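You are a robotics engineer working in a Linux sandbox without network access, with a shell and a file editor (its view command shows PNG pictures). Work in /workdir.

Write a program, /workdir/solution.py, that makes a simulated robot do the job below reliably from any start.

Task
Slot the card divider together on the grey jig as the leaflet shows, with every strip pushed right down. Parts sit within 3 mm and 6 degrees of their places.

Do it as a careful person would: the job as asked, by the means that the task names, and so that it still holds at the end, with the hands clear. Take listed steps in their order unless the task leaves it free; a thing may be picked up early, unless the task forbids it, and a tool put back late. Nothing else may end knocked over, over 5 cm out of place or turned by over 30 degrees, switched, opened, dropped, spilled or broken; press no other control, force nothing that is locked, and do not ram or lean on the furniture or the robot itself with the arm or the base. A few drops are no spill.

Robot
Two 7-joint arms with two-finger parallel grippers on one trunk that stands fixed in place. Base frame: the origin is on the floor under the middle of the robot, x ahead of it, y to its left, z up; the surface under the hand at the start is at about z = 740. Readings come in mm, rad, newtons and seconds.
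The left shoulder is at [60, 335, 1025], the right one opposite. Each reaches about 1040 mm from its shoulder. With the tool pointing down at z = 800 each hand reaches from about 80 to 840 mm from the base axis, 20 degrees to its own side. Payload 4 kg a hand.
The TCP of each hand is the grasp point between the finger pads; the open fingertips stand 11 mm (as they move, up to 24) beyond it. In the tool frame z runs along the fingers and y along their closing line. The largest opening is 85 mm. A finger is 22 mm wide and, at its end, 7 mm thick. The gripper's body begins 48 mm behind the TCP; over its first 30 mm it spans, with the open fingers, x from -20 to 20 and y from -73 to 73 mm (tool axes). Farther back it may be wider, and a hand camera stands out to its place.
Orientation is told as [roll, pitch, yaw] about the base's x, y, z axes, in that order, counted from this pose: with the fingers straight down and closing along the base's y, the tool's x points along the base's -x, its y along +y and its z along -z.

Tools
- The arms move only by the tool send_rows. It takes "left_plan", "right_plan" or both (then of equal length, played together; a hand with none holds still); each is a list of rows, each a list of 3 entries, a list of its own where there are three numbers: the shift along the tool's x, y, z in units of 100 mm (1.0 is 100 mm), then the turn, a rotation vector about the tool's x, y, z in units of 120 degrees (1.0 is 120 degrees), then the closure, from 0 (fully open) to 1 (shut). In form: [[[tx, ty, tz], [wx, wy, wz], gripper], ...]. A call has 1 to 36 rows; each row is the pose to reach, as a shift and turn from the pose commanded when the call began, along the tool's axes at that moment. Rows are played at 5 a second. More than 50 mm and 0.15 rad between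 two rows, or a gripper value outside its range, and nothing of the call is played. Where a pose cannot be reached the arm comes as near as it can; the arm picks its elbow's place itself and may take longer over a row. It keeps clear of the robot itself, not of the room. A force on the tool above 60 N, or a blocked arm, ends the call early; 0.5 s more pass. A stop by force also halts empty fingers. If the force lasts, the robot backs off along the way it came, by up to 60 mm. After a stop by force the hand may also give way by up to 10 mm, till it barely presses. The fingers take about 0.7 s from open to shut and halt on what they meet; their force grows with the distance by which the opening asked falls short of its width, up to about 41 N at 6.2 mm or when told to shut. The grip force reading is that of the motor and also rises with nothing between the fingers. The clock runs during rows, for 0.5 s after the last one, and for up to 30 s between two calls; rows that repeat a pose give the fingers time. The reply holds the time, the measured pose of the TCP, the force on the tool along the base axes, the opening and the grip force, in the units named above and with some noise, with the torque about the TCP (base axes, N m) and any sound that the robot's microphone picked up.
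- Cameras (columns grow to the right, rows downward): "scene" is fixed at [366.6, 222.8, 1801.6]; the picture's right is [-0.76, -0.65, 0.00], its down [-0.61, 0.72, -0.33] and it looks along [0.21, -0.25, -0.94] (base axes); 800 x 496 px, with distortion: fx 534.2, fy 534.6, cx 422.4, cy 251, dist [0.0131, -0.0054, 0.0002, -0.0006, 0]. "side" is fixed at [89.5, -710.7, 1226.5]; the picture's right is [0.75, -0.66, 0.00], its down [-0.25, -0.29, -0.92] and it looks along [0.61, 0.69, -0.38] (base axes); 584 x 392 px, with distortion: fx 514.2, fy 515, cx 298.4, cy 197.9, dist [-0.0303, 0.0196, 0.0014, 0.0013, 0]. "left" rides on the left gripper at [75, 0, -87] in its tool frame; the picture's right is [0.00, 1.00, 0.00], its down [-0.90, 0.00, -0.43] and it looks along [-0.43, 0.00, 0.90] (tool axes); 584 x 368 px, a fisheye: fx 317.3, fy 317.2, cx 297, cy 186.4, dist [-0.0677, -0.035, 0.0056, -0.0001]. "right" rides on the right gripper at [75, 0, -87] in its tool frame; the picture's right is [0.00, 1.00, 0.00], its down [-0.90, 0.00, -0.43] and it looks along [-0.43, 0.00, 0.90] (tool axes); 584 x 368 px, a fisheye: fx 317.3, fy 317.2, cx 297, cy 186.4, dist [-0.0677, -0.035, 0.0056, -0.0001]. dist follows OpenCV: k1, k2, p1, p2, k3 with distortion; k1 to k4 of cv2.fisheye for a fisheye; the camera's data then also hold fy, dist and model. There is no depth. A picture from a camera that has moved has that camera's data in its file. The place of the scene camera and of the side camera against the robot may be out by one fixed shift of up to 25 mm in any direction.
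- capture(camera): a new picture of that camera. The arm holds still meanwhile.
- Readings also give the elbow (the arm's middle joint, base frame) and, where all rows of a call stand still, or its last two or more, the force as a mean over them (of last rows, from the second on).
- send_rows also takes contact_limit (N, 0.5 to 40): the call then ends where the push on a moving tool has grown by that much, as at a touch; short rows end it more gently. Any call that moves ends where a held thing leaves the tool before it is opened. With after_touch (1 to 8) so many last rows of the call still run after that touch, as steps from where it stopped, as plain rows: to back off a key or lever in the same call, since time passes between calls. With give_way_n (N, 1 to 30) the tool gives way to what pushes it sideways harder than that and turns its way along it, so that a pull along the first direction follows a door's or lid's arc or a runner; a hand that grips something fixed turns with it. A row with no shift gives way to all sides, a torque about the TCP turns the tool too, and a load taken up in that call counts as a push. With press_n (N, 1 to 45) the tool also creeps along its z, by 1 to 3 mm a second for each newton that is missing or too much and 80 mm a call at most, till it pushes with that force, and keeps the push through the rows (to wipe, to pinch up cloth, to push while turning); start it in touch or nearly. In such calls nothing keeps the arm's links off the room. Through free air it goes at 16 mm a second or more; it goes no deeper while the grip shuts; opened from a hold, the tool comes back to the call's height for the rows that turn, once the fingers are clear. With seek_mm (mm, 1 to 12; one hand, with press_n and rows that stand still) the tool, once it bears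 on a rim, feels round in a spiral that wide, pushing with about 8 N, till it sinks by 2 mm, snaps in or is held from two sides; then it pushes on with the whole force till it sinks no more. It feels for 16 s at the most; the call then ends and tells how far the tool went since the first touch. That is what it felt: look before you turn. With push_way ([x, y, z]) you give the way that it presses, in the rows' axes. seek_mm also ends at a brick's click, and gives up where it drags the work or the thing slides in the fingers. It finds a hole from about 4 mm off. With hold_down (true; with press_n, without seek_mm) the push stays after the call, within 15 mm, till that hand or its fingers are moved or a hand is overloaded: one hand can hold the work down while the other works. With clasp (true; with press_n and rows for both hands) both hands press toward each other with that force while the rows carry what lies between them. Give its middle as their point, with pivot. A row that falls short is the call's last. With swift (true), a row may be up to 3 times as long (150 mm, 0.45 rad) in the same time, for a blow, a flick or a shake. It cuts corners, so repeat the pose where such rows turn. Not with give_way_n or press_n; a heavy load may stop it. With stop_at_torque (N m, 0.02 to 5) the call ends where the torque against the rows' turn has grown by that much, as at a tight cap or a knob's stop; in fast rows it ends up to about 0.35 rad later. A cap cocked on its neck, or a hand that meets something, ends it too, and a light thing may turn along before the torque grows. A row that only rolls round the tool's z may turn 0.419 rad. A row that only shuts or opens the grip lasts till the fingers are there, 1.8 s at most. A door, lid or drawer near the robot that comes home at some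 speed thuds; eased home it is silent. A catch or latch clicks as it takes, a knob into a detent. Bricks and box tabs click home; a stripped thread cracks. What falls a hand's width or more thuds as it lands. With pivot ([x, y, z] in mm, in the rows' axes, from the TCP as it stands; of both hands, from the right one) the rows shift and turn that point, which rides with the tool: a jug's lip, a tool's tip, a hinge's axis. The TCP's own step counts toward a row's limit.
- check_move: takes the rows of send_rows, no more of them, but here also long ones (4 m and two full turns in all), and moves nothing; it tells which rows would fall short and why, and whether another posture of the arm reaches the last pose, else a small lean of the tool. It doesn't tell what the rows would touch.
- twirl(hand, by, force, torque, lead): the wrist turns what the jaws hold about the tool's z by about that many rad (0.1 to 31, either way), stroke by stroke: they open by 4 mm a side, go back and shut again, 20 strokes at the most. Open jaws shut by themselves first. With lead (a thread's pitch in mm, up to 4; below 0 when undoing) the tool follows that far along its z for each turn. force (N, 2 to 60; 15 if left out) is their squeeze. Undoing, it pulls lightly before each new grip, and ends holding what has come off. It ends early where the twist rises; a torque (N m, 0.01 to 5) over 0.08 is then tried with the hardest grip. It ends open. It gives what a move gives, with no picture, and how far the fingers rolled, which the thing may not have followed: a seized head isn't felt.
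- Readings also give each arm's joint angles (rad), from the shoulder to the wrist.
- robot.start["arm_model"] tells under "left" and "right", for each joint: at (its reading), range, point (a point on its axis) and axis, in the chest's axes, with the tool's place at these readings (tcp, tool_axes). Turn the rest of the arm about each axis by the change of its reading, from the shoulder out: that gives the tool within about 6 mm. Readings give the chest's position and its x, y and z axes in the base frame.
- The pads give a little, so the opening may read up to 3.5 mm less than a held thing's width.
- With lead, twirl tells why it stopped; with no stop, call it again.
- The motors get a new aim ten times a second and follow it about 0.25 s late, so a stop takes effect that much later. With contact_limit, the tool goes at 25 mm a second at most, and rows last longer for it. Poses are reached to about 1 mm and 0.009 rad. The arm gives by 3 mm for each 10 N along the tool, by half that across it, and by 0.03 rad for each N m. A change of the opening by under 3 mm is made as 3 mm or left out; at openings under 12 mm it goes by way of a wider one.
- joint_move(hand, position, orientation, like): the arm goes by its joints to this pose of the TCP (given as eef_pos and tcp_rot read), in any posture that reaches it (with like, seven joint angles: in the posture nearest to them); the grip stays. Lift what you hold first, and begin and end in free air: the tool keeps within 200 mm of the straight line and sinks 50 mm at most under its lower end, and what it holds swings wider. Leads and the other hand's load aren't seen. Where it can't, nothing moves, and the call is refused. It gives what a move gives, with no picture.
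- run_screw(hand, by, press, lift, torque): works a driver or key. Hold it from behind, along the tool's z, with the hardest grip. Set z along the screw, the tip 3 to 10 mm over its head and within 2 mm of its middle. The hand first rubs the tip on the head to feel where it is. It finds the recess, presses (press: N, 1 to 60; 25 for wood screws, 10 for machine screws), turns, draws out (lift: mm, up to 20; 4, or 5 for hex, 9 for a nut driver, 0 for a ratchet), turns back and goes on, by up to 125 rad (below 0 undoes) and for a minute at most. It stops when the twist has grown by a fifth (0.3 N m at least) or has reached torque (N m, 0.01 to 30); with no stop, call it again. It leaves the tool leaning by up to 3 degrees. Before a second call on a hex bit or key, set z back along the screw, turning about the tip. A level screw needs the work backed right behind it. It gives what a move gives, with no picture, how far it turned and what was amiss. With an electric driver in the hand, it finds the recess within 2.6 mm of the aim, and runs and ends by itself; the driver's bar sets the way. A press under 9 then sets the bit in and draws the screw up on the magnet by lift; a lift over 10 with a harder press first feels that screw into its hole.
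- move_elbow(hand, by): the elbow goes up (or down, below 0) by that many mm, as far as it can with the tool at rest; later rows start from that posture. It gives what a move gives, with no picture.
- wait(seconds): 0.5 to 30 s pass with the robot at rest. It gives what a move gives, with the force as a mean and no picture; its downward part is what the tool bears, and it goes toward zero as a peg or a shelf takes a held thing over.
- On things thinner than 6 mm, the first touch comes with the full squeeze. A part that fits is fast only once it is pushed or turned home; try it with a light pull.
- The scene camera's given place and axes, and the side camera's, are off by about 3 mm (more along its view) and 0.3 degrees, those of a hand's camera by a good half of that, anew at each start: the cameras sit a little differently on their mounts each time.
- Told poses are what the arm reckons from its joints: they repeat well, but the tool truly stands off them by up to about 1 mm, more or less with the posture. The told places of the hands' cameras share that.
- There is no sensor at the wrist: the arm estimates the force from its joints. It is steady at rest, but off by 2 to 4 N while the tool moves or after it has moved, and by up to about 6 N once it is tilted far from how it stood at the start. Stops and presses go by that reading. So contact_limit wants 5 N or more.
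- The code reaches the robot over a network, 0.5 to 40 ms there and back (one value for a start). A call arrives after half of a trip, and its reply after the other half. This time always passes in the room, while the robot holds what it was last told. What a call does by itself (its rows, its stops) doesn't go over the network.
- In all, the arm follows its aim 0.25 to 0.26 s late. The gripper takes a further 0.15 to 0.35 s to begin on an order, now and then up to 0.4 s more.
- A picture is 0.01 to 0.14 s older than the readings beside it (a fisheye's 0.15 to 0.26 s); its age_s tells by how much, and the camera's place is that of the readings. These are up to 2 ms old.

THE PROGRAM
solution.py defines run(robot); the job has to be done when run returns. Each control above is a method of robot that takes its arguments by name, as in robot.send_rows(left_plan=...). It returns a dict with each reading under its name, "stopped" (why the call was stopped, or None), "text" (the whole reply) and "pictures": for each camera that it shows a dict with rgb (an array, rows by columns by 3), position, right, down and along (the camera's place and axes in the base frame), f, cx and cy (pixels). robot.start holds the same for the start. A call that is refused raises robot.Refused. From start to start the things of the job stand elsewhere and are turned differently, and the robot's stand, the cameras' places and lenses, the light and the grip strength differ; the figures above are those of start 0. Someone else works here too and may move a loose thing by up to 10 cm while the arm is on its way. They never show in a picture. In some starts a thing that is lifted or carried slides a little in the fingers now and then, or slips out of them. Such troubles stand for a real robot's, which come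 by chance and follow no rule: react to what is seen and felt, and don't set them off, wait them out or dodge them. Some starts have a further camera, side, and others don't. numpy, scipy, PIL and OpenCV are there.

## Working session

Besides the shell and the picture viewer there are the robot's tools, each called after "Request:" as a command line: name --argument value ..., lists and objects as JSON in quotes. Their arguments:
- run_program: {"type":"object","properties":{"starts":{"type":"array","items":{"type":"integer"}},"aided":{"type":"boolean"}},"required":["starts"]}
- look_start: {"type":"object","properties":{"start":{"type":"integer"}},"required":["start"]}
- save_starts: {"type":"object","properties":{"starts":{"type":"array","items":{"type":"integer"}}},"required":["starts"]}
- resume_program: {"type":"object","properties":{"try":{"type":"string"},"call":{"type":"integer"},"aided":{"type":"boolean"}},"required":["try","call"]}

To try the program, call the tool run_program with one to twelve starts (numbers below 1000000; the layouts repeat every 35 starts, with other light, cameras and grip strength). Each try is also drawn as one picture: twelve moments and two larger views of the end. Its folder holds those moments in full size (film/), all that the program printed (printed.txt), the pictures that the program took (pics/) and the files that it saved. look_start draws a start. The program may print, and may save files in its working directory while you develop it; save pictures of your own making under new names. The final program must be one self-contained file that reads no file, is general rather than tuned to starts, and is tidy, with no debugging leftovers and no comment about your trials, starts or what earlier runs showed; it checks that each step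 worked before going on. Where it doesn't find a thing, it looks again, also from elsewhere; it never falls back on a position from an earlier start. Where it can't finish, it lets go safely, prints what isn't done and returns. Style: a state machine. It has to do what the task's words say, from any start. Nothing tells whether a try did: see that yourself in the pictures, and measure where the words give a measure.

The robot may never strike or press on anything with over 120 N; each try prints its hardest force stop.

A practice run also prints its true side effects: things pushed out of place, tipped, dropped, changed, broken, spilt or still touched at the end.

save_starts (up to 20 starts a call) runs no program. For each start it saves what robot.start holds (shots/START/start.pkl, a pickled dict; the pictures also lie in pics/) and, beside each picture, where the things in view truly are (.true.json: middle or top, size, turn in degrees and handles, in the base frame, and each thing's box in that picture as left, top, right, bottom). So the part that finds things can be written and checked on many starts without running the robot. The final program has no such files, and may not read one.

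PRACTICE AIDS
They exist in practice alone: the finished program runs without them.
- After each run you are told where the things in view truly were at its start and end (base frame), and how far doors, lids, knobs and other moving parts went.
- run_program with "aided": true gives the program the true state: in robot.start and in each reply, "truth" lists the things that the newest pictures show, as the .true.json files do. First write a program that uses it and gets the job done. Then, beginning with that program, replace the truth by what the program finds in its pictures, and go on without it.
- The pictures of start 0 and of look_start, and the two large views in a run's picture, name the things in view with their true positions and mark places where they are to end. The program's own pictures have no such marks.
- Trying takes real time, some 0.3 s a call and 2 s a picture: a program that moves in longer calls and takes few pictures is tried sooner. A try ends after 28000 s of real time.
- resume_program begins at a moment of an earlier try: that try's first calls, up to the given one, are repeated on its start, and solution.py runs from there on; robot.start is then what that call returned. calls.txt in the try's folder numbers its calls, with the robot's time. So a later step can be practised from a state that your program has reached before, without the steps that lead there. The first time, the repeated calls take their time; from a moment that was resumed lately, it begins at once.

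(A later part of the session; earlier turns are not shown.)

```bash
cd /workdir; cat src/b_sight.py; ls src old
```

```text
# ---------------------------------------------------------------- seeing

TINTS = np.array([0.0, 0.4, 1.6, 0.85, 0.9])


class View:
    """A picture of a hand's camera, with the camera's place."""

    def __init__(self, picture, hand):
        self.position = np.array(picture["position"], float) + hand.at_axes @ hand.camera_shift
        self.axes = Rotation.from_matrix(np.array([picture[k] for k in ("right", "down", "along")]).T).as_matrix()
        self.focal = np.array([picture["f"], picture["fy"]])
        self.centre = np.array([picture["cx"], picture["cy"]])
        self.lens = np.r_[np.array(picture["dist"])[::-1], 1.0]
        self.rgb = cv2.GaussianBlur(picture["rgb"].astype(np.float32), (0, 0), 0.6) + 6
        self.shape = self.rgb.shape[:2]
        red, green, blue = np.moveaxis(self.rgb, -1, 0)
        self.grey = self.rgb.mean(-1)
        self.light = np.log(self.grey)
        self.red = np.clip((np.log(red / green) - 0.3) / 0.25, 0, 1)
        self.tan = np.clip((np.log(red / blue) - 0.08) / 0.32, 0, 1) * (1 - self.red)
        self.tint = np.interp(np.log(red / green), (-0.2, 0.0, 0.25, 0.65), (-0.2, 0.4, 1.0, 1.6))
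        self.lit_red = np.maximum(red - 1.25 * green, 0)
        self.lit_red /= np.percentile(self.lit_red[self.red > 0.9], 80) if (self.red > 0.9).any() else 255
        self.rays = self.pixel_rays()
        self.free = self.free_of_gripper(Frame(hand.at, hand.at_axes), hand.width)

    def project(self, points):
        seen = (points - self.position) @ self.axes
        radius = np.hypot(seen[..., 0], seen[..., 1]) + 1e-9
        angle = np.minimum(np.arctan2(radius, seen[..., 2]), 1.3)
        return seen[..., :2] * (angle * np.polyval(self.lens, angle ** 2) / radius)[..., None] * self.focal + self.centre

    def pixel_offsets(self):
        return (np.moveaxis(np.indices(self.shape)[::-1], 0, -1) - self.centre) / self.focal + 1e-9

    def pixel_rays(self):
        offsets, angles = self.pixel_offsets(), np.linspace(0, 1.3, 200)
        angle = np.interp(np.linalg.norm(offsets, axis=-1), angles * np.polyval(self.lens, angles ** 2), angles)[..., None]
        return np.concatenate([unit(offsets) * np.sin(angle), np.cos(angle)], -1) @ self.axes.T

    def free_of_gripper(self, tool, opening):
        """1 where the picture shows the room, 0 on the gripper and beyond the lens's circle."""
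        free = (np.linalg.norm(self.pixel_offsets(), axis=-1) < 0.9).astype(np.float32)
        free[-14:] = 0
        balls = gripper_balls(opening)
        centres = tool.to_base(balls[:, :3])
        sizes = self.focal[0] * (balls[:, 3] + 4.5) / np.linalg.norm(centres - self.position, axis=1)
        for pixel, size in zip(self.project(centres), sizes):
            cv2.circle(free, (int(pixel[0]), int(pixel[1])), int(size), 0, -1)
        return free

    def sample(self, image, points, outside=0.0):
        pixels = self.project(points)
        return ndimage.map_coordinates(image, [pixels[..., 1], pixels[..., 0]], order=1, cval=outside)

    def render(self, blocks):
        """What the picture would show of the blocks and the table: distance, material and face of each pixel."""
        rays = self.rays
        distance = (TABLE_Z - self.position[2]) / np.minimum(rays[..., 2], -1e-3)
        material, face = np.full(self.shape, GREEN), np.zeros(self.shape, int)
        for frame, half, stuff in blocks:
            outline = self.project(frame.to_base(lattice(*[np.linspace(-h, h, 2 + int(h / 15)) for h in half])))
            low, high = np.maximum(outline.min(0) - 2, 0).astype(int), np.maximum(outline.max(0) + 3, 0).astype(int)
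            window = np.s_[low[1]:high[1], low[0]:high[0]]
            local, start = rays[window] @ frame.axes + 1e-12, frame.to_local(self.position)
            entries, exits = ((side * np.sign(local) * half - start) / local for side in (-1, 1))
            entry = entries.max(-1)
            hit = (entry < exits.min(-1)) & (entry > 0) & (entry < distance[window])
            distance[window][hit], material[window][hit] = entry[hit], stuff
            face[window][hit] = entries.argmax(-1)[hit] + 1
        return distance, material, face

    def visible(self, points, distance, slack=3.0):
        """Whether nothing of a rendering, nor the gripper, hides the points."""
        return ((self.sample(distance, points) + slack > np.linalg.norm(points - self.position, axis=-1))
                & (self.sample(self.free, points) > 0.99))


def relief(image, valid, blur):
    """How each valid pixel stands out from the valid ones around it."""
    around = cv2.GaussianBlur(image * valid, (0, 0), blur) / (cv2.GaussianBlur(valid, (0, 0), blur) + 1e-6)
    return (image - around) * valid


class Pattern:
    """What a view should show of a thing. `behind` holds each pixel's distance to the other things."""

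    def __init__(self, view, blocks, behind, red_tops=False):
        distance, material, face = view.render(blocks)
        hidden = (behind < distance) | (red_tops & (material == CARD))
        self.view, self.image = view, view.lit_red if red_tops else view.tint
        self.valid = view.free * ~ndimage.binary_dilation(hidden, iterations=2)
        self.expected = ((material == RED) & (face == 3) if red_tops else TINTS[material]).astype(np.float32)
        self.distance, self.covered = distance, material != GREEN

    def pick(self, wanted, anchors, count):
        """Some of the wanted pixels, and their places at the distance of the nearest anchor pixel."""
        chosen = np.random.default_rng(0).permutation(np.flatnonzero(wanted))[:count]
        nearest = ndimage.distance_transform_edt(~anchors, return_distances=False, return_indices=True)
        distance = self.distance[tuple(nearest)].reshape(-1, 1)[chosen]
        return chosen, self.view.position + self.view.rays.reshape(-1, 3)[chosen] * distance

    def areas(self):
        """Points on and around the thing, and a score for how well their tints match."""
        chosen, points = self.pick(ndimage.maximum_filter(self.covered, 51) * self.valid, self.covered, 800)
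        expected = cv2.GaussianBlur(self.expected, (0, 0), 4).ravel()[chosen]
        image = np.where(self.view.free, cv2.GaussianBlur(self.image, (0, 0), 4), np.nan)
        return points, lambda moved: -np.nan_to_num(np.abs(self.view.sample(image, moved, np.nan) - expected), nan=0.2).sum(-1)

    def outlines(self, blur):
        """Points along the thing's outlines, and a score for how well their contrasts match."""
        weights = relief(self.expected, self.valid, blur)
        chosen, points = self.pick(np.abs(weights) > 0.03, weights > 0.03, int(400 + 3000 / blur))
        image = relief(self.image, self.view.free, blur)
        return points, lambda moved: self.view.sample(image, moved) @ weights.ravel()[chosen]

    def agreement(self):
        """The correlation between the expected and the seen outlines."""
        expected, seen = (relief(image, self.valid, 3.0) for image in (self.expected, self.image))
        near = np.abs(expected) > 0.03
        return expected[near] @ seen[near] / (np.linalg.norm(expected[near]) * np.linalg.norm(seen[near]) + 1e-9)


def best_fit(frame, points, score, spans, steps):
    """Shifts the frame along its x, y and z and turns it to where its points score best."""
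    points, heading = points - frame.origin, turn(Z, -frame.yaw)
    best, spans, steps = np.zeros(4), np.array(spans, float), np.array(steps, float)
    for _ in range(4):
        tries = best + lattice(*[step * np.arange(-count, count + 1) for step, count in zip(steps, np.round(spans / steps))])
        scores = [score(points @ turn(Z, -part[:, 3]) + (frame.origin + part[:, :3] @ heading)[:, None])
                  for part in np.array_split(tries, 1 + len(tries) // 500)]
        best, steps = tries[np.concatenate(scores).argmax()], steps / 2
        spans = steps * (spans > 0)
    return Frame(frame.origin + best[:3] @ heading, turn(Z, best[3]) @ frame.axes)


def locate(view, shape, others, frame, search=0.0, red_tops=False):
    """Fits a thing that is about at the frame, or up to `search` away; returns its frame and its agreement."""
    behind = view.render(others)[0]
    for spans, steps in [((search, search, 0, 0.45), (16, 16, 1, 0.15)), ((48, 48, 0, 0.1), (8, 8, 1, 0.1))] if search else []:
        frame = best_fit(frame, *Pattern(view, shape(frame), behind).areas(), spans, steps)
    for blur, spans, steps in [(3.0, (9, 9, 0, 0.06), (3, 3, 1, 0.03)), (2.0, (3, 3, 4, 0.016), (1.5, 1.5, 4, 0.008))]:
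        frame = best_fit(frame, *Pattern(view, shape(frame), behind).outlines(blur), spans, steps)
    frame = best_fit(frame, *Pattern(view, shape(frame), behind, red_tops).outlines(1.3), (1, 1, 2, 0.006), (0.5, 0.5, 2, 0.003))
    return frame, Pattern(view, shape(frame), behind).agreement()


def edge_points(across, along):
    """Points on a strip's top edge, in its frame."""
    return np.stack(np.broadcast_arrays(across, along, HEIGHT / 2), -1)


def centre_on_ends(view, kind, strip):
    """Slides the frame of a standing strip along itself, to where the view from above shows its ends."""
    step, reach = 0.2, kind.length / 2 + 60
    along = np.arange(-reach, reach, step)
    near, far, left, right = (np.stack([view.sample(channel, strip.to_base(edge_points(across, along)))
                                        for channel in np.moveaxis(view.rgb, -1, 0)]) for across in (-0.6, 0.6, -4, 4))
    contrast = np.linalg.norm(near + far - left - right, axis=0) / (np.linalg.norm(left + right, axis=0) + 1)
    beside = view.sample(view.free * (1 - view.tan), strip.to_base(edge_points(np.array([[-4], [4]]), along))).min(0)
    rise = ndimage.gaussian_filter1d(np.minimum(contrast, 0.22), 1.6 / step, order=1)
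    rise *= ndimage.minimum_filter1d(beside, int(4 / step)) > 0.5
    half = kind.length / 2 - (0.8 * CHAMFER[0] if kind.slots_up else 0)
    shifts = np.arange(-45, 45, step)
    fits = np.interp(shifts - half, along, rise) - np.interp(shifts + half, along, rise)
    return strip.child([0, shifts[fits.argmax()], 0])


def flutes(view, points, across):
    """The corrugation of a cut edge, sampled each half mm: its wave, and how clearly it shows.

    The two halves of the edge turn light and dark in turn, half a period apart.
    """
    halves = np.stack([view.sample(view.grey, points + side * across) + 1 for side in (0.65, -0.65)])
    halves = halves / ndimage.uniform_filter1d(halves, int(2 * FLUTE), axis=-1) - 1
    turning = halves * np.exp(1j * np.pi * np.arange(halves.shape[-1]) / FLUTE)
    one, other = ndimage.uniform_filter1d(turning, int(4 * FLUTE), axis=-1)
    opposed = -(one * other.conj()).real
    return halves[0] - halves[1], np.sign(opposed) * np.sqrt(np.abs(opposed))


class Hold:
    """How a strip sits in the fingers, told from the corrugation that the hand's camera sees on its top edge."""

    ALONG = np.arange(-70, 90, 0.5)
    SHOWN = ((ALONG > -54) & (ALONG < -24)) | ((ALONG > 25) & (ALONG < 80))

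    def __init__(self, view, tool, strip):
        self.first = self.strip = Frame(tool.to_local(strip.origin), tool.axes.T @ strip.axes)
        self.top = self.first.to_base([0, 0, HEIGHT / 2])[2]
        self.wave = unit(self.read(view, tool)[self.SHOWN])

    def read(self, view, tool):
        offset, slope = lattice(np.arange(-3, 3.1, 0.1), np.arange(-0.012, 0.013, 0.002)).T[..., None]
        lines = np.stack(np.broadcast_arrays(self.ALONG, offset + slope * self.ALONG, self.top), -1)
        waves, strengths = flutes(view, tool.to_base(lines), tool.axes[:, 1])
        best = strengths[:, self.SHOWN].sum(-1).argmax()
        self.line = offset[best, 0], slope[best, 0]
        return waves[best]

    def update(self, view, tool):
        """Finds out how the strip has slid, sunk and tilted; tells whether the view bears that out."""
        wave, camera, along = self.read(view, tool), tool.to_local(view.position), self.ALONG[self.SHOWN]

        def match(motions):
            slide, sink, tilt = motions.T[..., None]
            x, z = slide + along * np.cos(tilt), self.top + sink - along * np.sin(tilt)
            seen = camera[0] + (x - camera[0]) * (self.top - camera[2]) / (z - camera[2])
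            return unit(np.interp(seen, self.ALONG, wave) + 1e-9) @ self.wave - 0.01 * np.abs(slide[:, 0])

        ranges = np.arange(-4.5, 4.6, 0.9), np.arange(-16, 23, 0.8), np.arange(-0.3, 0.31, 0.012)
        matches = match(lattice(*ranges)).reshape([len(values) for values in ranges])
        peaks = np.where(matches == ndimage.maximum_filter(matches, 3), matches, -1).ravel()
        fits = [optimize.minimize(lambda motion: -match(motion[None] * [1, 1, 0.01])[0], start * [1, 1, 100], method="Powell")
                for start in lattice(*ranges)[np.argsort(-peaks)[:12]]]
        best = min(fits, key=lambda fit: fit.fun)
        slide, self.sink, self.tilt = best.x * [1, 1, 0.01]
        pivot, tilted = self.top * Z, turn(Y, self.tilt)
        self.strip = Frame(pivot + [slide, 0, self.sink] + tilted @ (self.first.origin - pivot), tilted @ self.first.axes)
        self.match = -best.fun
        return self.match > 0.8
old:
collect.py
d_motion.py
src_v1

src:
a_base.py
b_sight.py
```

```bash
cd /workdir; cat old/d_motion.py; cat collect.py; cat dev.py; cat t9.py; cat dump.py
```

```text
# ---------------------------------------------------------------- moving

class Hand:
    """One arm, moved by absolute poses; it keeps track of the pose that was last commanded."""

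    def __init__(self, robot, side):
        self.robot, self.side = robot, side
        self.take(robot.start)
        self.position, self.axes = self.at, self.at_axes
        self.opening = FULL_OPENING

    def take(self, reply):
        self.reply = reply
        self.at = np.array(reply[self.side + "_eef_pos"], float)
        self.at_axes = Rotation.from_euler("xyz", reply[self.side + "_tcp_rot"]).as_matrix() @ DOWNWARD
        self.force = np.array(reply[self.side + "_contact_force"], float)
        self.width = reply[self.side + "_grip_width"]

    @property
    def holding(self):
        return self.opening == 0 and 1.5 < self.width < 6.0

    def rows(self, poses, step, turn_step=0.13):
        """Rows that lead from the commanded pose through the given ones."""
        rows, position, axes = [], self.position, self.axes
        for goal, goal_axes in poses:
            twist = Rotation.from_matrix(goal_axes @ axes.T).as_rotvec()
            count = int(np.ceil(max(np.linalg.norm(goal - position) / step, np.linalg.norm(twist) / turn_step, 1)))
            for share in np.arange(1, count + 1) / count:
                shift = self.axes.T @ (position + share * (goal - position) - self.position)
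                spin = Rotation.from_matrix(self.axes.T @ turn(twist, share) @ axes).as_rotvec()
                rows.append([(shift / 100).tolist(), (spin / np.radians(120)).tolist(),
                             1 - self.opening / FULL_OPENING])
            position, axes = goal, goal_axes
        return rows

    def arrive(self, reply, position, axes):
        """Books the end of a call; tells whether it ran to its last row."""
        self.take(reply)
        whole = not reply["stopped"] and f"{self.side} hand out of reach" not in reply["text"]
        self.position, self.axes = (position, axes) if whole else (self.at, self.at_axes)
        return whole

    def follow(self, poses, opening=None, step=45.0, hold=0, **options):
        if opening is not None:
            self.opening = opening
        poses = [(np.asarray(position, float), axes) for position, axes in poses]
        rows = self.rows(poses, step)
        rows += [rows[-1]] * hold
        if len(rows) > 36:
            if len(poses) == 1:
                half = Rotation.from_matrix(poses[0][1] @ self.axes.T).as_rotvec()
                poses.insert(0, ((self.position + poses[0][0]) / 2, turn(half, 0.5) @ self.axes))
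            middle = len(poses) // 2
            return (self.follow(poses[:middle], step=step, **options)
                    and self.follow(poses[middle:], step=step, hold=hold, **options))
        return self.arrive(self.robot.send_rows(**{self.side + "_plan": rows}, **options), *poses[-1])

    def move(self, position=None, axes=None, **options):
        return self.follow([(self.position if position is None else position,
                             self.axes if axes is None else axes)], **options)

    def grip(self, opening):
        self.move(opening=opening, hold=4)

    def rise_to(self, z, **options):
        return self.move(np.array([*self.position[:2], max(z, self.position[2])]), **options)

    def settle(self, position, axes, tolerance=0.4):
        """In free air: steps on till the measured pose is the wanted one."""
        for _ in range(3):
            error = Rotation.from_matrix(axes @ self.at_axes.T).magnitude()
            if np.linalg.norm(position - self.at) < tolerance and error < tolerance / 140:
                break
            self.position, self.axes = self.at, self.at_axes
            self.move(position, axes, hold=1)

    def look(self):
        return View(self.robot.capture(camera=self.side)["pictures"][self.side])


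def move_together(hands, poses, step=45.0, **options):
    """Moves both hands in step, each straight to its pose."""
    count = max(len(hand.rows([pose], step)) for hand, pose in zip(hands, poses))
    plans = {}
    for hand, pose in zip(hands, poses):
        shift, spin, closure = hand.rows([pose], step)[-1]
        plans[hand.side + "_plan"] = [[[v * k / count for v in shift], [v * k / count for v in spin], closure]
                                      for k in range(1, count + 1)]
    reply = hands[0].robot.send_rows(**plans, **options)
    return all([hand.arrive(reply, *pose) for hand, pose in zip(hands, poses)])


import pickle
def run(robot):
    log=open('log.txt','w');shots=[]
    def P(*a): print(*a,file=log,flush=True)
    H={s:Hand(robot,s) for s in('left','right')};L,R=H['left'],H['right']
    def cap(h,tag,**kw):
        r=robot.capture(camera=h.side);shots.append(dict(tag=tag,pic=r['pictures'][h.side],truth=r['truth'],at=h.at,axes=h.at_axes,side=h.side,**kw));return r
    def T(name,r=None):
        r=r or robot.capture(camera='scene');return [t for t in r['truth'] if t['name']==name]
    def F(t): return Frame(t['centre'][0],t['centre'][1],np.radians(t['yaw']+90))
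    def chk(h,ok,tag):
        if not ok: P('FAIL',tag,h.side,h.reply['stopped'],[l for l in h.reply['text'].split('\n') if 'reach' in l])
        return ok
    for h,sg,like in((L,1,[0.1,0.5,-0.4,1.4,0.2,1.3,-0.5]),(R,-1,[0.1,0.5,-0.4,1.4,0.2,1.3,0.5])):
        P(h.side,h.reply[h.side+'_joint angles'])
        ax=tool_axes(np.pi,CAMERA_LEAN);p=np.array([600,sg*260,1020.])
        r=robot.joint_move(hand=h.side,position=p.tolist(),orientation=Rotation.from_matrix(ax@DOWNWARD).as_euler('xyz').tolist(),like=like)
        h.arrive(r,p,ax);h.move(hold=1);P(h.side,h.reply[h.side+'_joint angles'],h.at,r['time_s'])
    rl=cap(L,'survey');rr=cap(R,'survey')
    jig=F((T('divider jig',rl) or T('divider jig',rr))[0]);home=jig
    stands={LONG:F(T('long strip stand',rl)[0]),SHORT:F(T('short strip stand',rr)[0])};homes=dict(stands)
    def far(j): return max(wrist_distance('left',j.to_base([76,0,140]),DOWNWARD),wrist_distance('right',j.to_base([19,95,180]),DOWNWARD))
    pull=next(d for d in range(0,300,2) if far(jig.shifted([-d,0]))<EASY_REACH);P('pull',pull)
    if pull:
        axs=[tool_axes(-np.pi/2),tool_axes(np.pi/2)];g=[jig.to_base([-76,s*113,54]) for s in(1,-1)]
        L.opening=R.opening=31
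        chk(L,move_together([L,R],[(p+60*UP,ax) for p,ax in zip(g,axs)]),'over');chk(L,move_together([L,R],list(zip(g,axs)),step=15),'down')
        L.grip(0);R.grip(0);P('w',L.width,R.width,L.force,R.force)
        for part in (0.5,1):
            chk(L,move_together([L,R],[(p-[pull*part,0,0],ax) for p,ax in zip(g,axs)],step=10),'drag');P('F',L.force,R.force,L.at-L.position,R.at-R.position,L.width,R.width)
        L.grip(31);R.grip(31);move_together([L,R],[(h.position+130*UP,h.axes) for h in(L,R)])
        L.move([420,400,1000],tool_axes(np.pi));R.move([420,-400,1000],tool_axes(np.pi))
    R.move([420,-470,1000],tool_axes(-np.pi/2));P('jig',T('divider jig')[0]['centre'],T('divider jig',R.reply)[0]['yaw'])
    def overhead(h,point,yaw,height):
        ax=tool_axes(yaw,CAMERA_LEAN);p=point+height*UP-ax@CAMERA_IN_TOOL
        while wrist_distance(h.side,p,ax)>EASY_REACH: p=p+5*unit((SHOULDER[h.side]-p+WRIST_BACK*ax[:,2])*[1,1,0])
        chk(h,h.move(p,ax,opening=85,hold=2),'overhead')
    for kind in(LONG,SHORT):
        h=H[kind.hand];name=kind.name+' divider strip';i=0;att=0
        overhead(h,F(T('divider jig',h.reply)[0]).to_base([0,0,90]),np.pi,215);cap(h,'jig',kind=kind.name,n=0)
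        while i<len(kind.places) and att<9:
            att+=1;st=stands[kind]
            overhead(h,st.to_base([kind.rows[i],0,76]),kind.pick_yaw,230);r=cap(h,'stand',kind=kind.name,n=i)
            ts=[t for t in T(name,r) if t['tilt']<4 and 812<t['foot_top_z'][1]<819 and abs(st.to_local(t['centre'])[0]-kind.rows[i])<10]
            if not ts: P('lost');break
            f=F(ts[0]);ax=tool_axes(f.yaw+kind.pick_yaw);p=f.to_base([0,0,76-GRIP_DEPTH])+kind.grip_offset*ax[:,0]
            chk(h,h.follow([(p+45*UP,ax)],opening=22) and h.move(p,step=15),'descend');h.grip(0)
            cap(h,'grip',kind=kind.name,n=i)
            need=next(d for d in range(0,200,2) if wrist_distance(h.side,st.shifted([-d,0]).to_base([kind.rows[-1],0,175])+kind.grip_offset*ax[:,0],DOWNWARD)<EASY_REACH)
            if need>4:
                p=p-[need,0,0];h.move(p,step=10);stands[kind]=st.shifted([-need,0]);P('stand drag',need,T(kind.name+' strip stand',h.reply)[:1])
            jig=F(T('divider jig',h.reply)[0]) if T('divider jig',h.reply) else F(T('divider jig')[0]);off=kind.places[i]
            ax2=tool_axes(jig.yaw+kind.place_yaw);q=jig.to_base([off,0,89] if kind is LONG else [0,off,89])+kind.grip_offset*ax2[:,0]
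            z=TABLE_Z+89+20+70 if kind is SHORT or (i>0 and False) else TABLE_Z+89+50
            mid=np.array([min(p[0],q[0]),p[1],z]) if q[0]<p[0] else np.array([p[0],q[1],z])
            way=[(np.array([*p[:2],z]),ax)]+([(mid,ax2)] if kind is LONG else [])+[(np.array([*q[:2],z]),ax2)]
            ok=chk(h,h.follow(way,hold=2),'carry')
            if ok:
                r=cap(h,'hover',kind=kind.name,n=i);t=min(T(name,r),key=lambda t:np.linalg.norm(t['centre']-h.at))
                rel=h.at_axes.T@(t['centre']-h.at)
                if abs(rel[2]-34)>2 or t['tilt']>0: P('slid',rel,t['tilt'])
                q2=q+(kind.hover-JIG_FLOOR+4+max(0,rel[2]-34))*UP;h.move(q2,step=15,hold=1);e0=h.at-q2,Rotation.from_matrix(h.at_axes@ax2.T).as_rotvec();h.settle(q2,ax2)
                e1=h.at-q2,Rotation.from_matrix(h.at_axes@ax2.T).as_rotvec()
                h.move(q-8*UP,step=5,contact_limit=8);P(kind.name,i,np.round(e0[0],1),np.round(e0[1],3),np.round(e1[0],1),np.round(e1[1],3),'end',np.round(h.at-q,1),h.force,h.reply[h.side+'_joint angles'])
                h.grip(14);h.rise_to(TABLE_Z+135,step=20);i+=1
                if i in(1,3,5,6): overhead(h,jig.to_base([0,0,90]),kind.place_yaw,215);cap(h,'jig',kind=kind.name,n=i)
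            else: h.rise_to(TABLE_Z+160)
        h.move([420,470 if kind is LONG else -470,1000],tool_axes(np.pi))
    for name,h,hm,half,zt in(('long strip stand',L,homes[LONG],LONG.stand_half[0],2),('short strip stand',R,homes[SHORT],SHORT.stand_half[0],2),('divider jig',L if home.y>0 else R,home,JIG_HALF[0],8)):
        t=T(name)
        if not t: P('unseen',name);continue
        f=F(t[0]);d=hm.x-f.x
        if d<8: continue
        overhead(h,f.to_base([0,0,76]),np.pi,230);cap(h,'back',kind=name)
        ax=tool_axes(f.yaw+np.pi,0.5 if zt>4 else 0);tip=ax@[11,0,TIP_OPEN];p=f.to_base([-half,0,14.5 if zt>4 else 2.5])-tip
        h.move(p+[-12,0,140],ax,opening=85);h.move(p+[-12,0,0],step=20);P('pre',h.force,h.at)
        chk(h,h.move(p+[d+(7 if zt>4 else 1),0,0],step=10),'push');P('push',h.force,h.at-h.position)
        h.move(h.position+[-25,0,0],step=15);h.move(h.position+[-20,0,160]);P(name,hm,T(name)[:1])
        h.move([420,470 if h is L else -470,1000],tool_axes(np.pi))
    pickle.dump(shots,open('shots.pkl','wb'))
"""Offline helpers (development only)."""
import glob,pickle,sys
for f in sorted(glob.glob('/workdir/src/[a-y]*.py')): exec(compile(open(f).read(),f,'exec'))
from dump import sheet
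np.set_printoptions(precision=2,suppress=True,linewidth=200)
class FakeHand:
    def __init__(s,x,shift=(0,0,0)):
        s.at,s.at_axes=x['at'],x['axes'];s.camera_shift=np.array(shift,float);s.width=x.get('width',3 if x['tag'] in('grip','hover') else 85)
def view(x,shift=(0,0,0)): return View(x['pic'],FakeHand(x,shift))
def tframe(t,z=None):
    return Frame.level(*t['centre'][:2],t['centre'][2] if z is None else z,np.radians(t['yaw']+90))
def tblocks(truth):
    b=[]
    for t in truth:
        n=t['name']
        if n=='divider jig': b+=jig_blocks(tframe(t,740))
        elif 'stand' in n: b+=stand_blocks(LONG if 'long' in n else SHORT,tframe(t,740))
        elif 'strip' in n and t['tilt']<3: b+=strip_blocks(LONG if 'long' in n else SHORT,tframe(t))
    return b
def load(run): return pickle.load(open(f'/workdir/runs/{run}/shots.pkl','rb'))
from dev import *
import time
for run in sys.argv[1:]:
    s=load(run);print(run)
    for i,x in enumerate(s):
        if x['tag']!='hover': continue
        kind=LONG if x['side']=='left' else SHORT;g=s[i-1];o=s[i-2]
        def near(x): return min([t for t in x['truth'] if t['name']==kind.name+' divider strip'],key=lambda t:np.linalg.norm(t['centre']-x['at']+[0,0,35]))
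        tg=Frame(g['at'],g['axes']);th=Frame(x['at'],x['axes']);S=tframe(near(g))
        e=centre_on_ends(view(o),kind,S.shifted(S.axes@[0,7,0]))
        h=Hold(view(g),tg,S);t0=time.time();ok=h.update(view(x),th);dt=time.time()-t0
        h2=Hold(view(x),th,th.child(h.first.origin,h.first.axes))
        print(x['side'][0],x['n'],'ends %.1f'%S.to_local(e.origin)[1],'line %.1f %.3f hover %.1f %.3f'%(*h.line,*h2.line),'m %.2f sink %.1f tilt %.1f'%(h.match,h.sink,np.degrees(h.tilt)),'err',th.to_local(near(x)['centre'])-h.strip.origin,near(x)['tilt'],'%.1fs'%dt)
import sys,pickle,cv2,numpy as np
def sheet(ims,out,cols,scale=1.0):
    ims=[cv2.resize(i,None,fx=scale,fy=scale,interpolation=cv2.INTER_CUBIC if scale>1 else cv2.INTER_AREA) for i in ims]
    h=max(i.shape[0] for i in ims);w=max(i.shape[1] for i in ims);rows=(len(ims)+cols-1)//cols
    M=np.zeros((rows*h,cols*w,3),np.uint8)
    for k,i in enumerate(ims):
        if i.ndim==2: i=np.dstack([i]*3)
        M[k//cols*h:k//cols*h+i.shape[0],k%cols*w:k%cols*w+i.shape[1]]=i[...,::-1]
    cv2.imwrite(out,M)
if __name__=='__main__':
    s=pickle.load(open(sys.argv[1]+'/shots.pkl','rb'))
    if len(sys.argv)==2: print([(i,x['tag'],x['side'][0],x.get('n')) for i,x in enumerate(s)])
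    else: sheet([s[int(i)]['pic']['rgb'] for i in sys.argv[4:]],'v/a.png',int(sys.argv[2]),float(sys.argv[3]))
```

```bash
cd /workdir; cat t10.py; ls runs; ls runs/010_start2 runs/010_start2/film; tail -30 runs/010_start2/log.txt; ls start0/pics
```

```text
from dev import *
from vis0 import Cam,grid
ims=[]
for run,idx in (('010_start9',[19,28]),('010_start13',[22,26,29,36,40]),('010_start2',[15])):
    s=load(run)
    for i in idx:
        x=s[i]
        kind=LONG if x['side']=='left' else SHORT;v=view(x)
        t=min([t for t in x['truth'] if t['name']==kind.name+' divider strip'],key=lambda t:np.linalg.norm(t['centre']-v.position));T=tframe(t)
        im=Cam(x['pic']).ortho(T.to_base([0,0,35]),T.axes[:,1],T.axes[:,0],(-132,132),(-9,9),0.21)
        ims.append(grid(im,(-132,132),(-9,9),0.21)[...,::-1])
sheet(ims,'v/a.png',1)
003_start0
004_start1
005_start1
006_start17
007_start17
007_start28
007_start33
007_start52
007_start63
007_start68
008_start103
008_start138
008_start17
008_start68
009_start13
009_start3
010_start13
010_start2
010_start5
010_start9
runs/010_start2:
calls.txt
film
film.png
log.txt
pics
printed.txt
shots.pkl
solution.py

runs/010_start2/film:
00_0s.png
01_25s.png
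02_36s.png
03_55s.png
04_73s.png
05_95s.png
06_107s.png
07_128s.png
08_154s.png
09_166s.png
10_168s.png
11_183s.png
left [0.148, 0.585, -0.511, 1.253, 0.279, 1.372, 2.499]
left [-0.36, 0.398, -0.74, 1.663, 0.548, 0.805, -0.593] [ 600.2  260.  1019.7] 9.7
right [-0.871, 0.572, -1.531, 1.527, 0.572, 1.585, 2.499]
right [0.236, 0.302, 0.089, 1.686, 0.059, 0.717, -0.19] [ 600.2 -259.7 1020.3] 19.0
pull 98
w 21.6 21.6 [ 3.9 -1.8  1.4] [-0.7 -0.5  0.6]
F [ 5.4 -2.2  0.7] [6.9 1.1 0.3] [ 3.3  0.8 -1. ] [ 3.   0.4 -1.5] 21.6 21.6
F [ 4.9 -2.   0.3] [3.5 0.8 0. ] [ 2.9  0.6 -1.4] [ 2.5 -0.2 -1.5] 21.6 21.6
jig [583.0, -33.0, 763.0] -90.0
long 0 [-0.1  0.1  0. ] [0.002 0.002 0.   ] [-0.1  0.1  0. ] [0.002 0.002 0.   ] end [ 0.   0.4 -0.1] [0.7 0.6 1.4] [0.367, 1.309, -1.018, 0.504, 0.963, 1.555, 0.782]
FAIL carry left stopped in row 13 (left hand): the held thing left the tool; the commanded pose is now the measured one []
lost
stand drag 22 [{'name': 'short strip stand', 'centre': [658.0, -325.0, 755.0], 'size': [225.0, 235.0, 30.0], 'yaw': -90.0, 'tilt': 0, 'foot_top_z': [740.0, 770.0]}]
short 0 [0.6 0.2 2.4] [ 0.003 -0.005  0.004] [ 1.1 -0.2 -0.3] [ 0.     0.005 -0.006] end [ 0.7  0.2 57.9] [-1.1 -0.9  1.6] [0.651, 1.023, 0.082, 0.7, -0.066, 1.422, -0.604]
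slid [-18.42807703   1.0212037   37.53229436] 3
short 1 [ 0.6 -0.4 -0.6] [0.005 0.002 0.004] [-0.1  0.5  0.3] [ 0.005 -0.005  0.003] end [ 0.4  0.5 31.7] [ 0.3  0.9 -0.1] [0.134, 0.84, -0.435, 1.265, 0.354, 1.1, -0.595]
FAIL carry right stopped in row 18 (right hand): the held thing left the tool; the commanded pose is now the measured one []
lost
pre [ 1.6 -0.4 -0.7] [ 513.2 -325.8  753. ]
push [-0.1 -0.6 -0.8] [-0.9 -0.2 -0.2]
short strip stand Frame(x=678.0, y=-325.0, yaw=np.float64(0.0), z=740.0) [{'name': 'short strip stand', 'centre': [678.0, -325.0, 755.0], 'size': [225.0, 235.0, 30.0], 'yaw': -90.0, 'tilt': 0, 'foot_top_z': [740.0, 770.0]}]
pre [ 1.4  0.8 -0.2] [464.4 -25.4 758.6]
push [-13.2   0.9   2.3] [-7.23285347  2.55924092 -0.97972726]
divider jig Frame(x=678.0, y=-34.0, yaw=np.float64(0.0), z=740.0) [{'name': 'divider jig', 'centre': [677.0, 1.0, 763.0], 'size': [290.0, 215.0, 46.0], 'yaw': -79.0, 'tilt': 0, 'foot_top_z': [740.0, 786.0]}]
000_left.json
000_left.png
000_right.json
000_right.png
000_scene.json
000_scene.png
000_side.json
000_side.png
```

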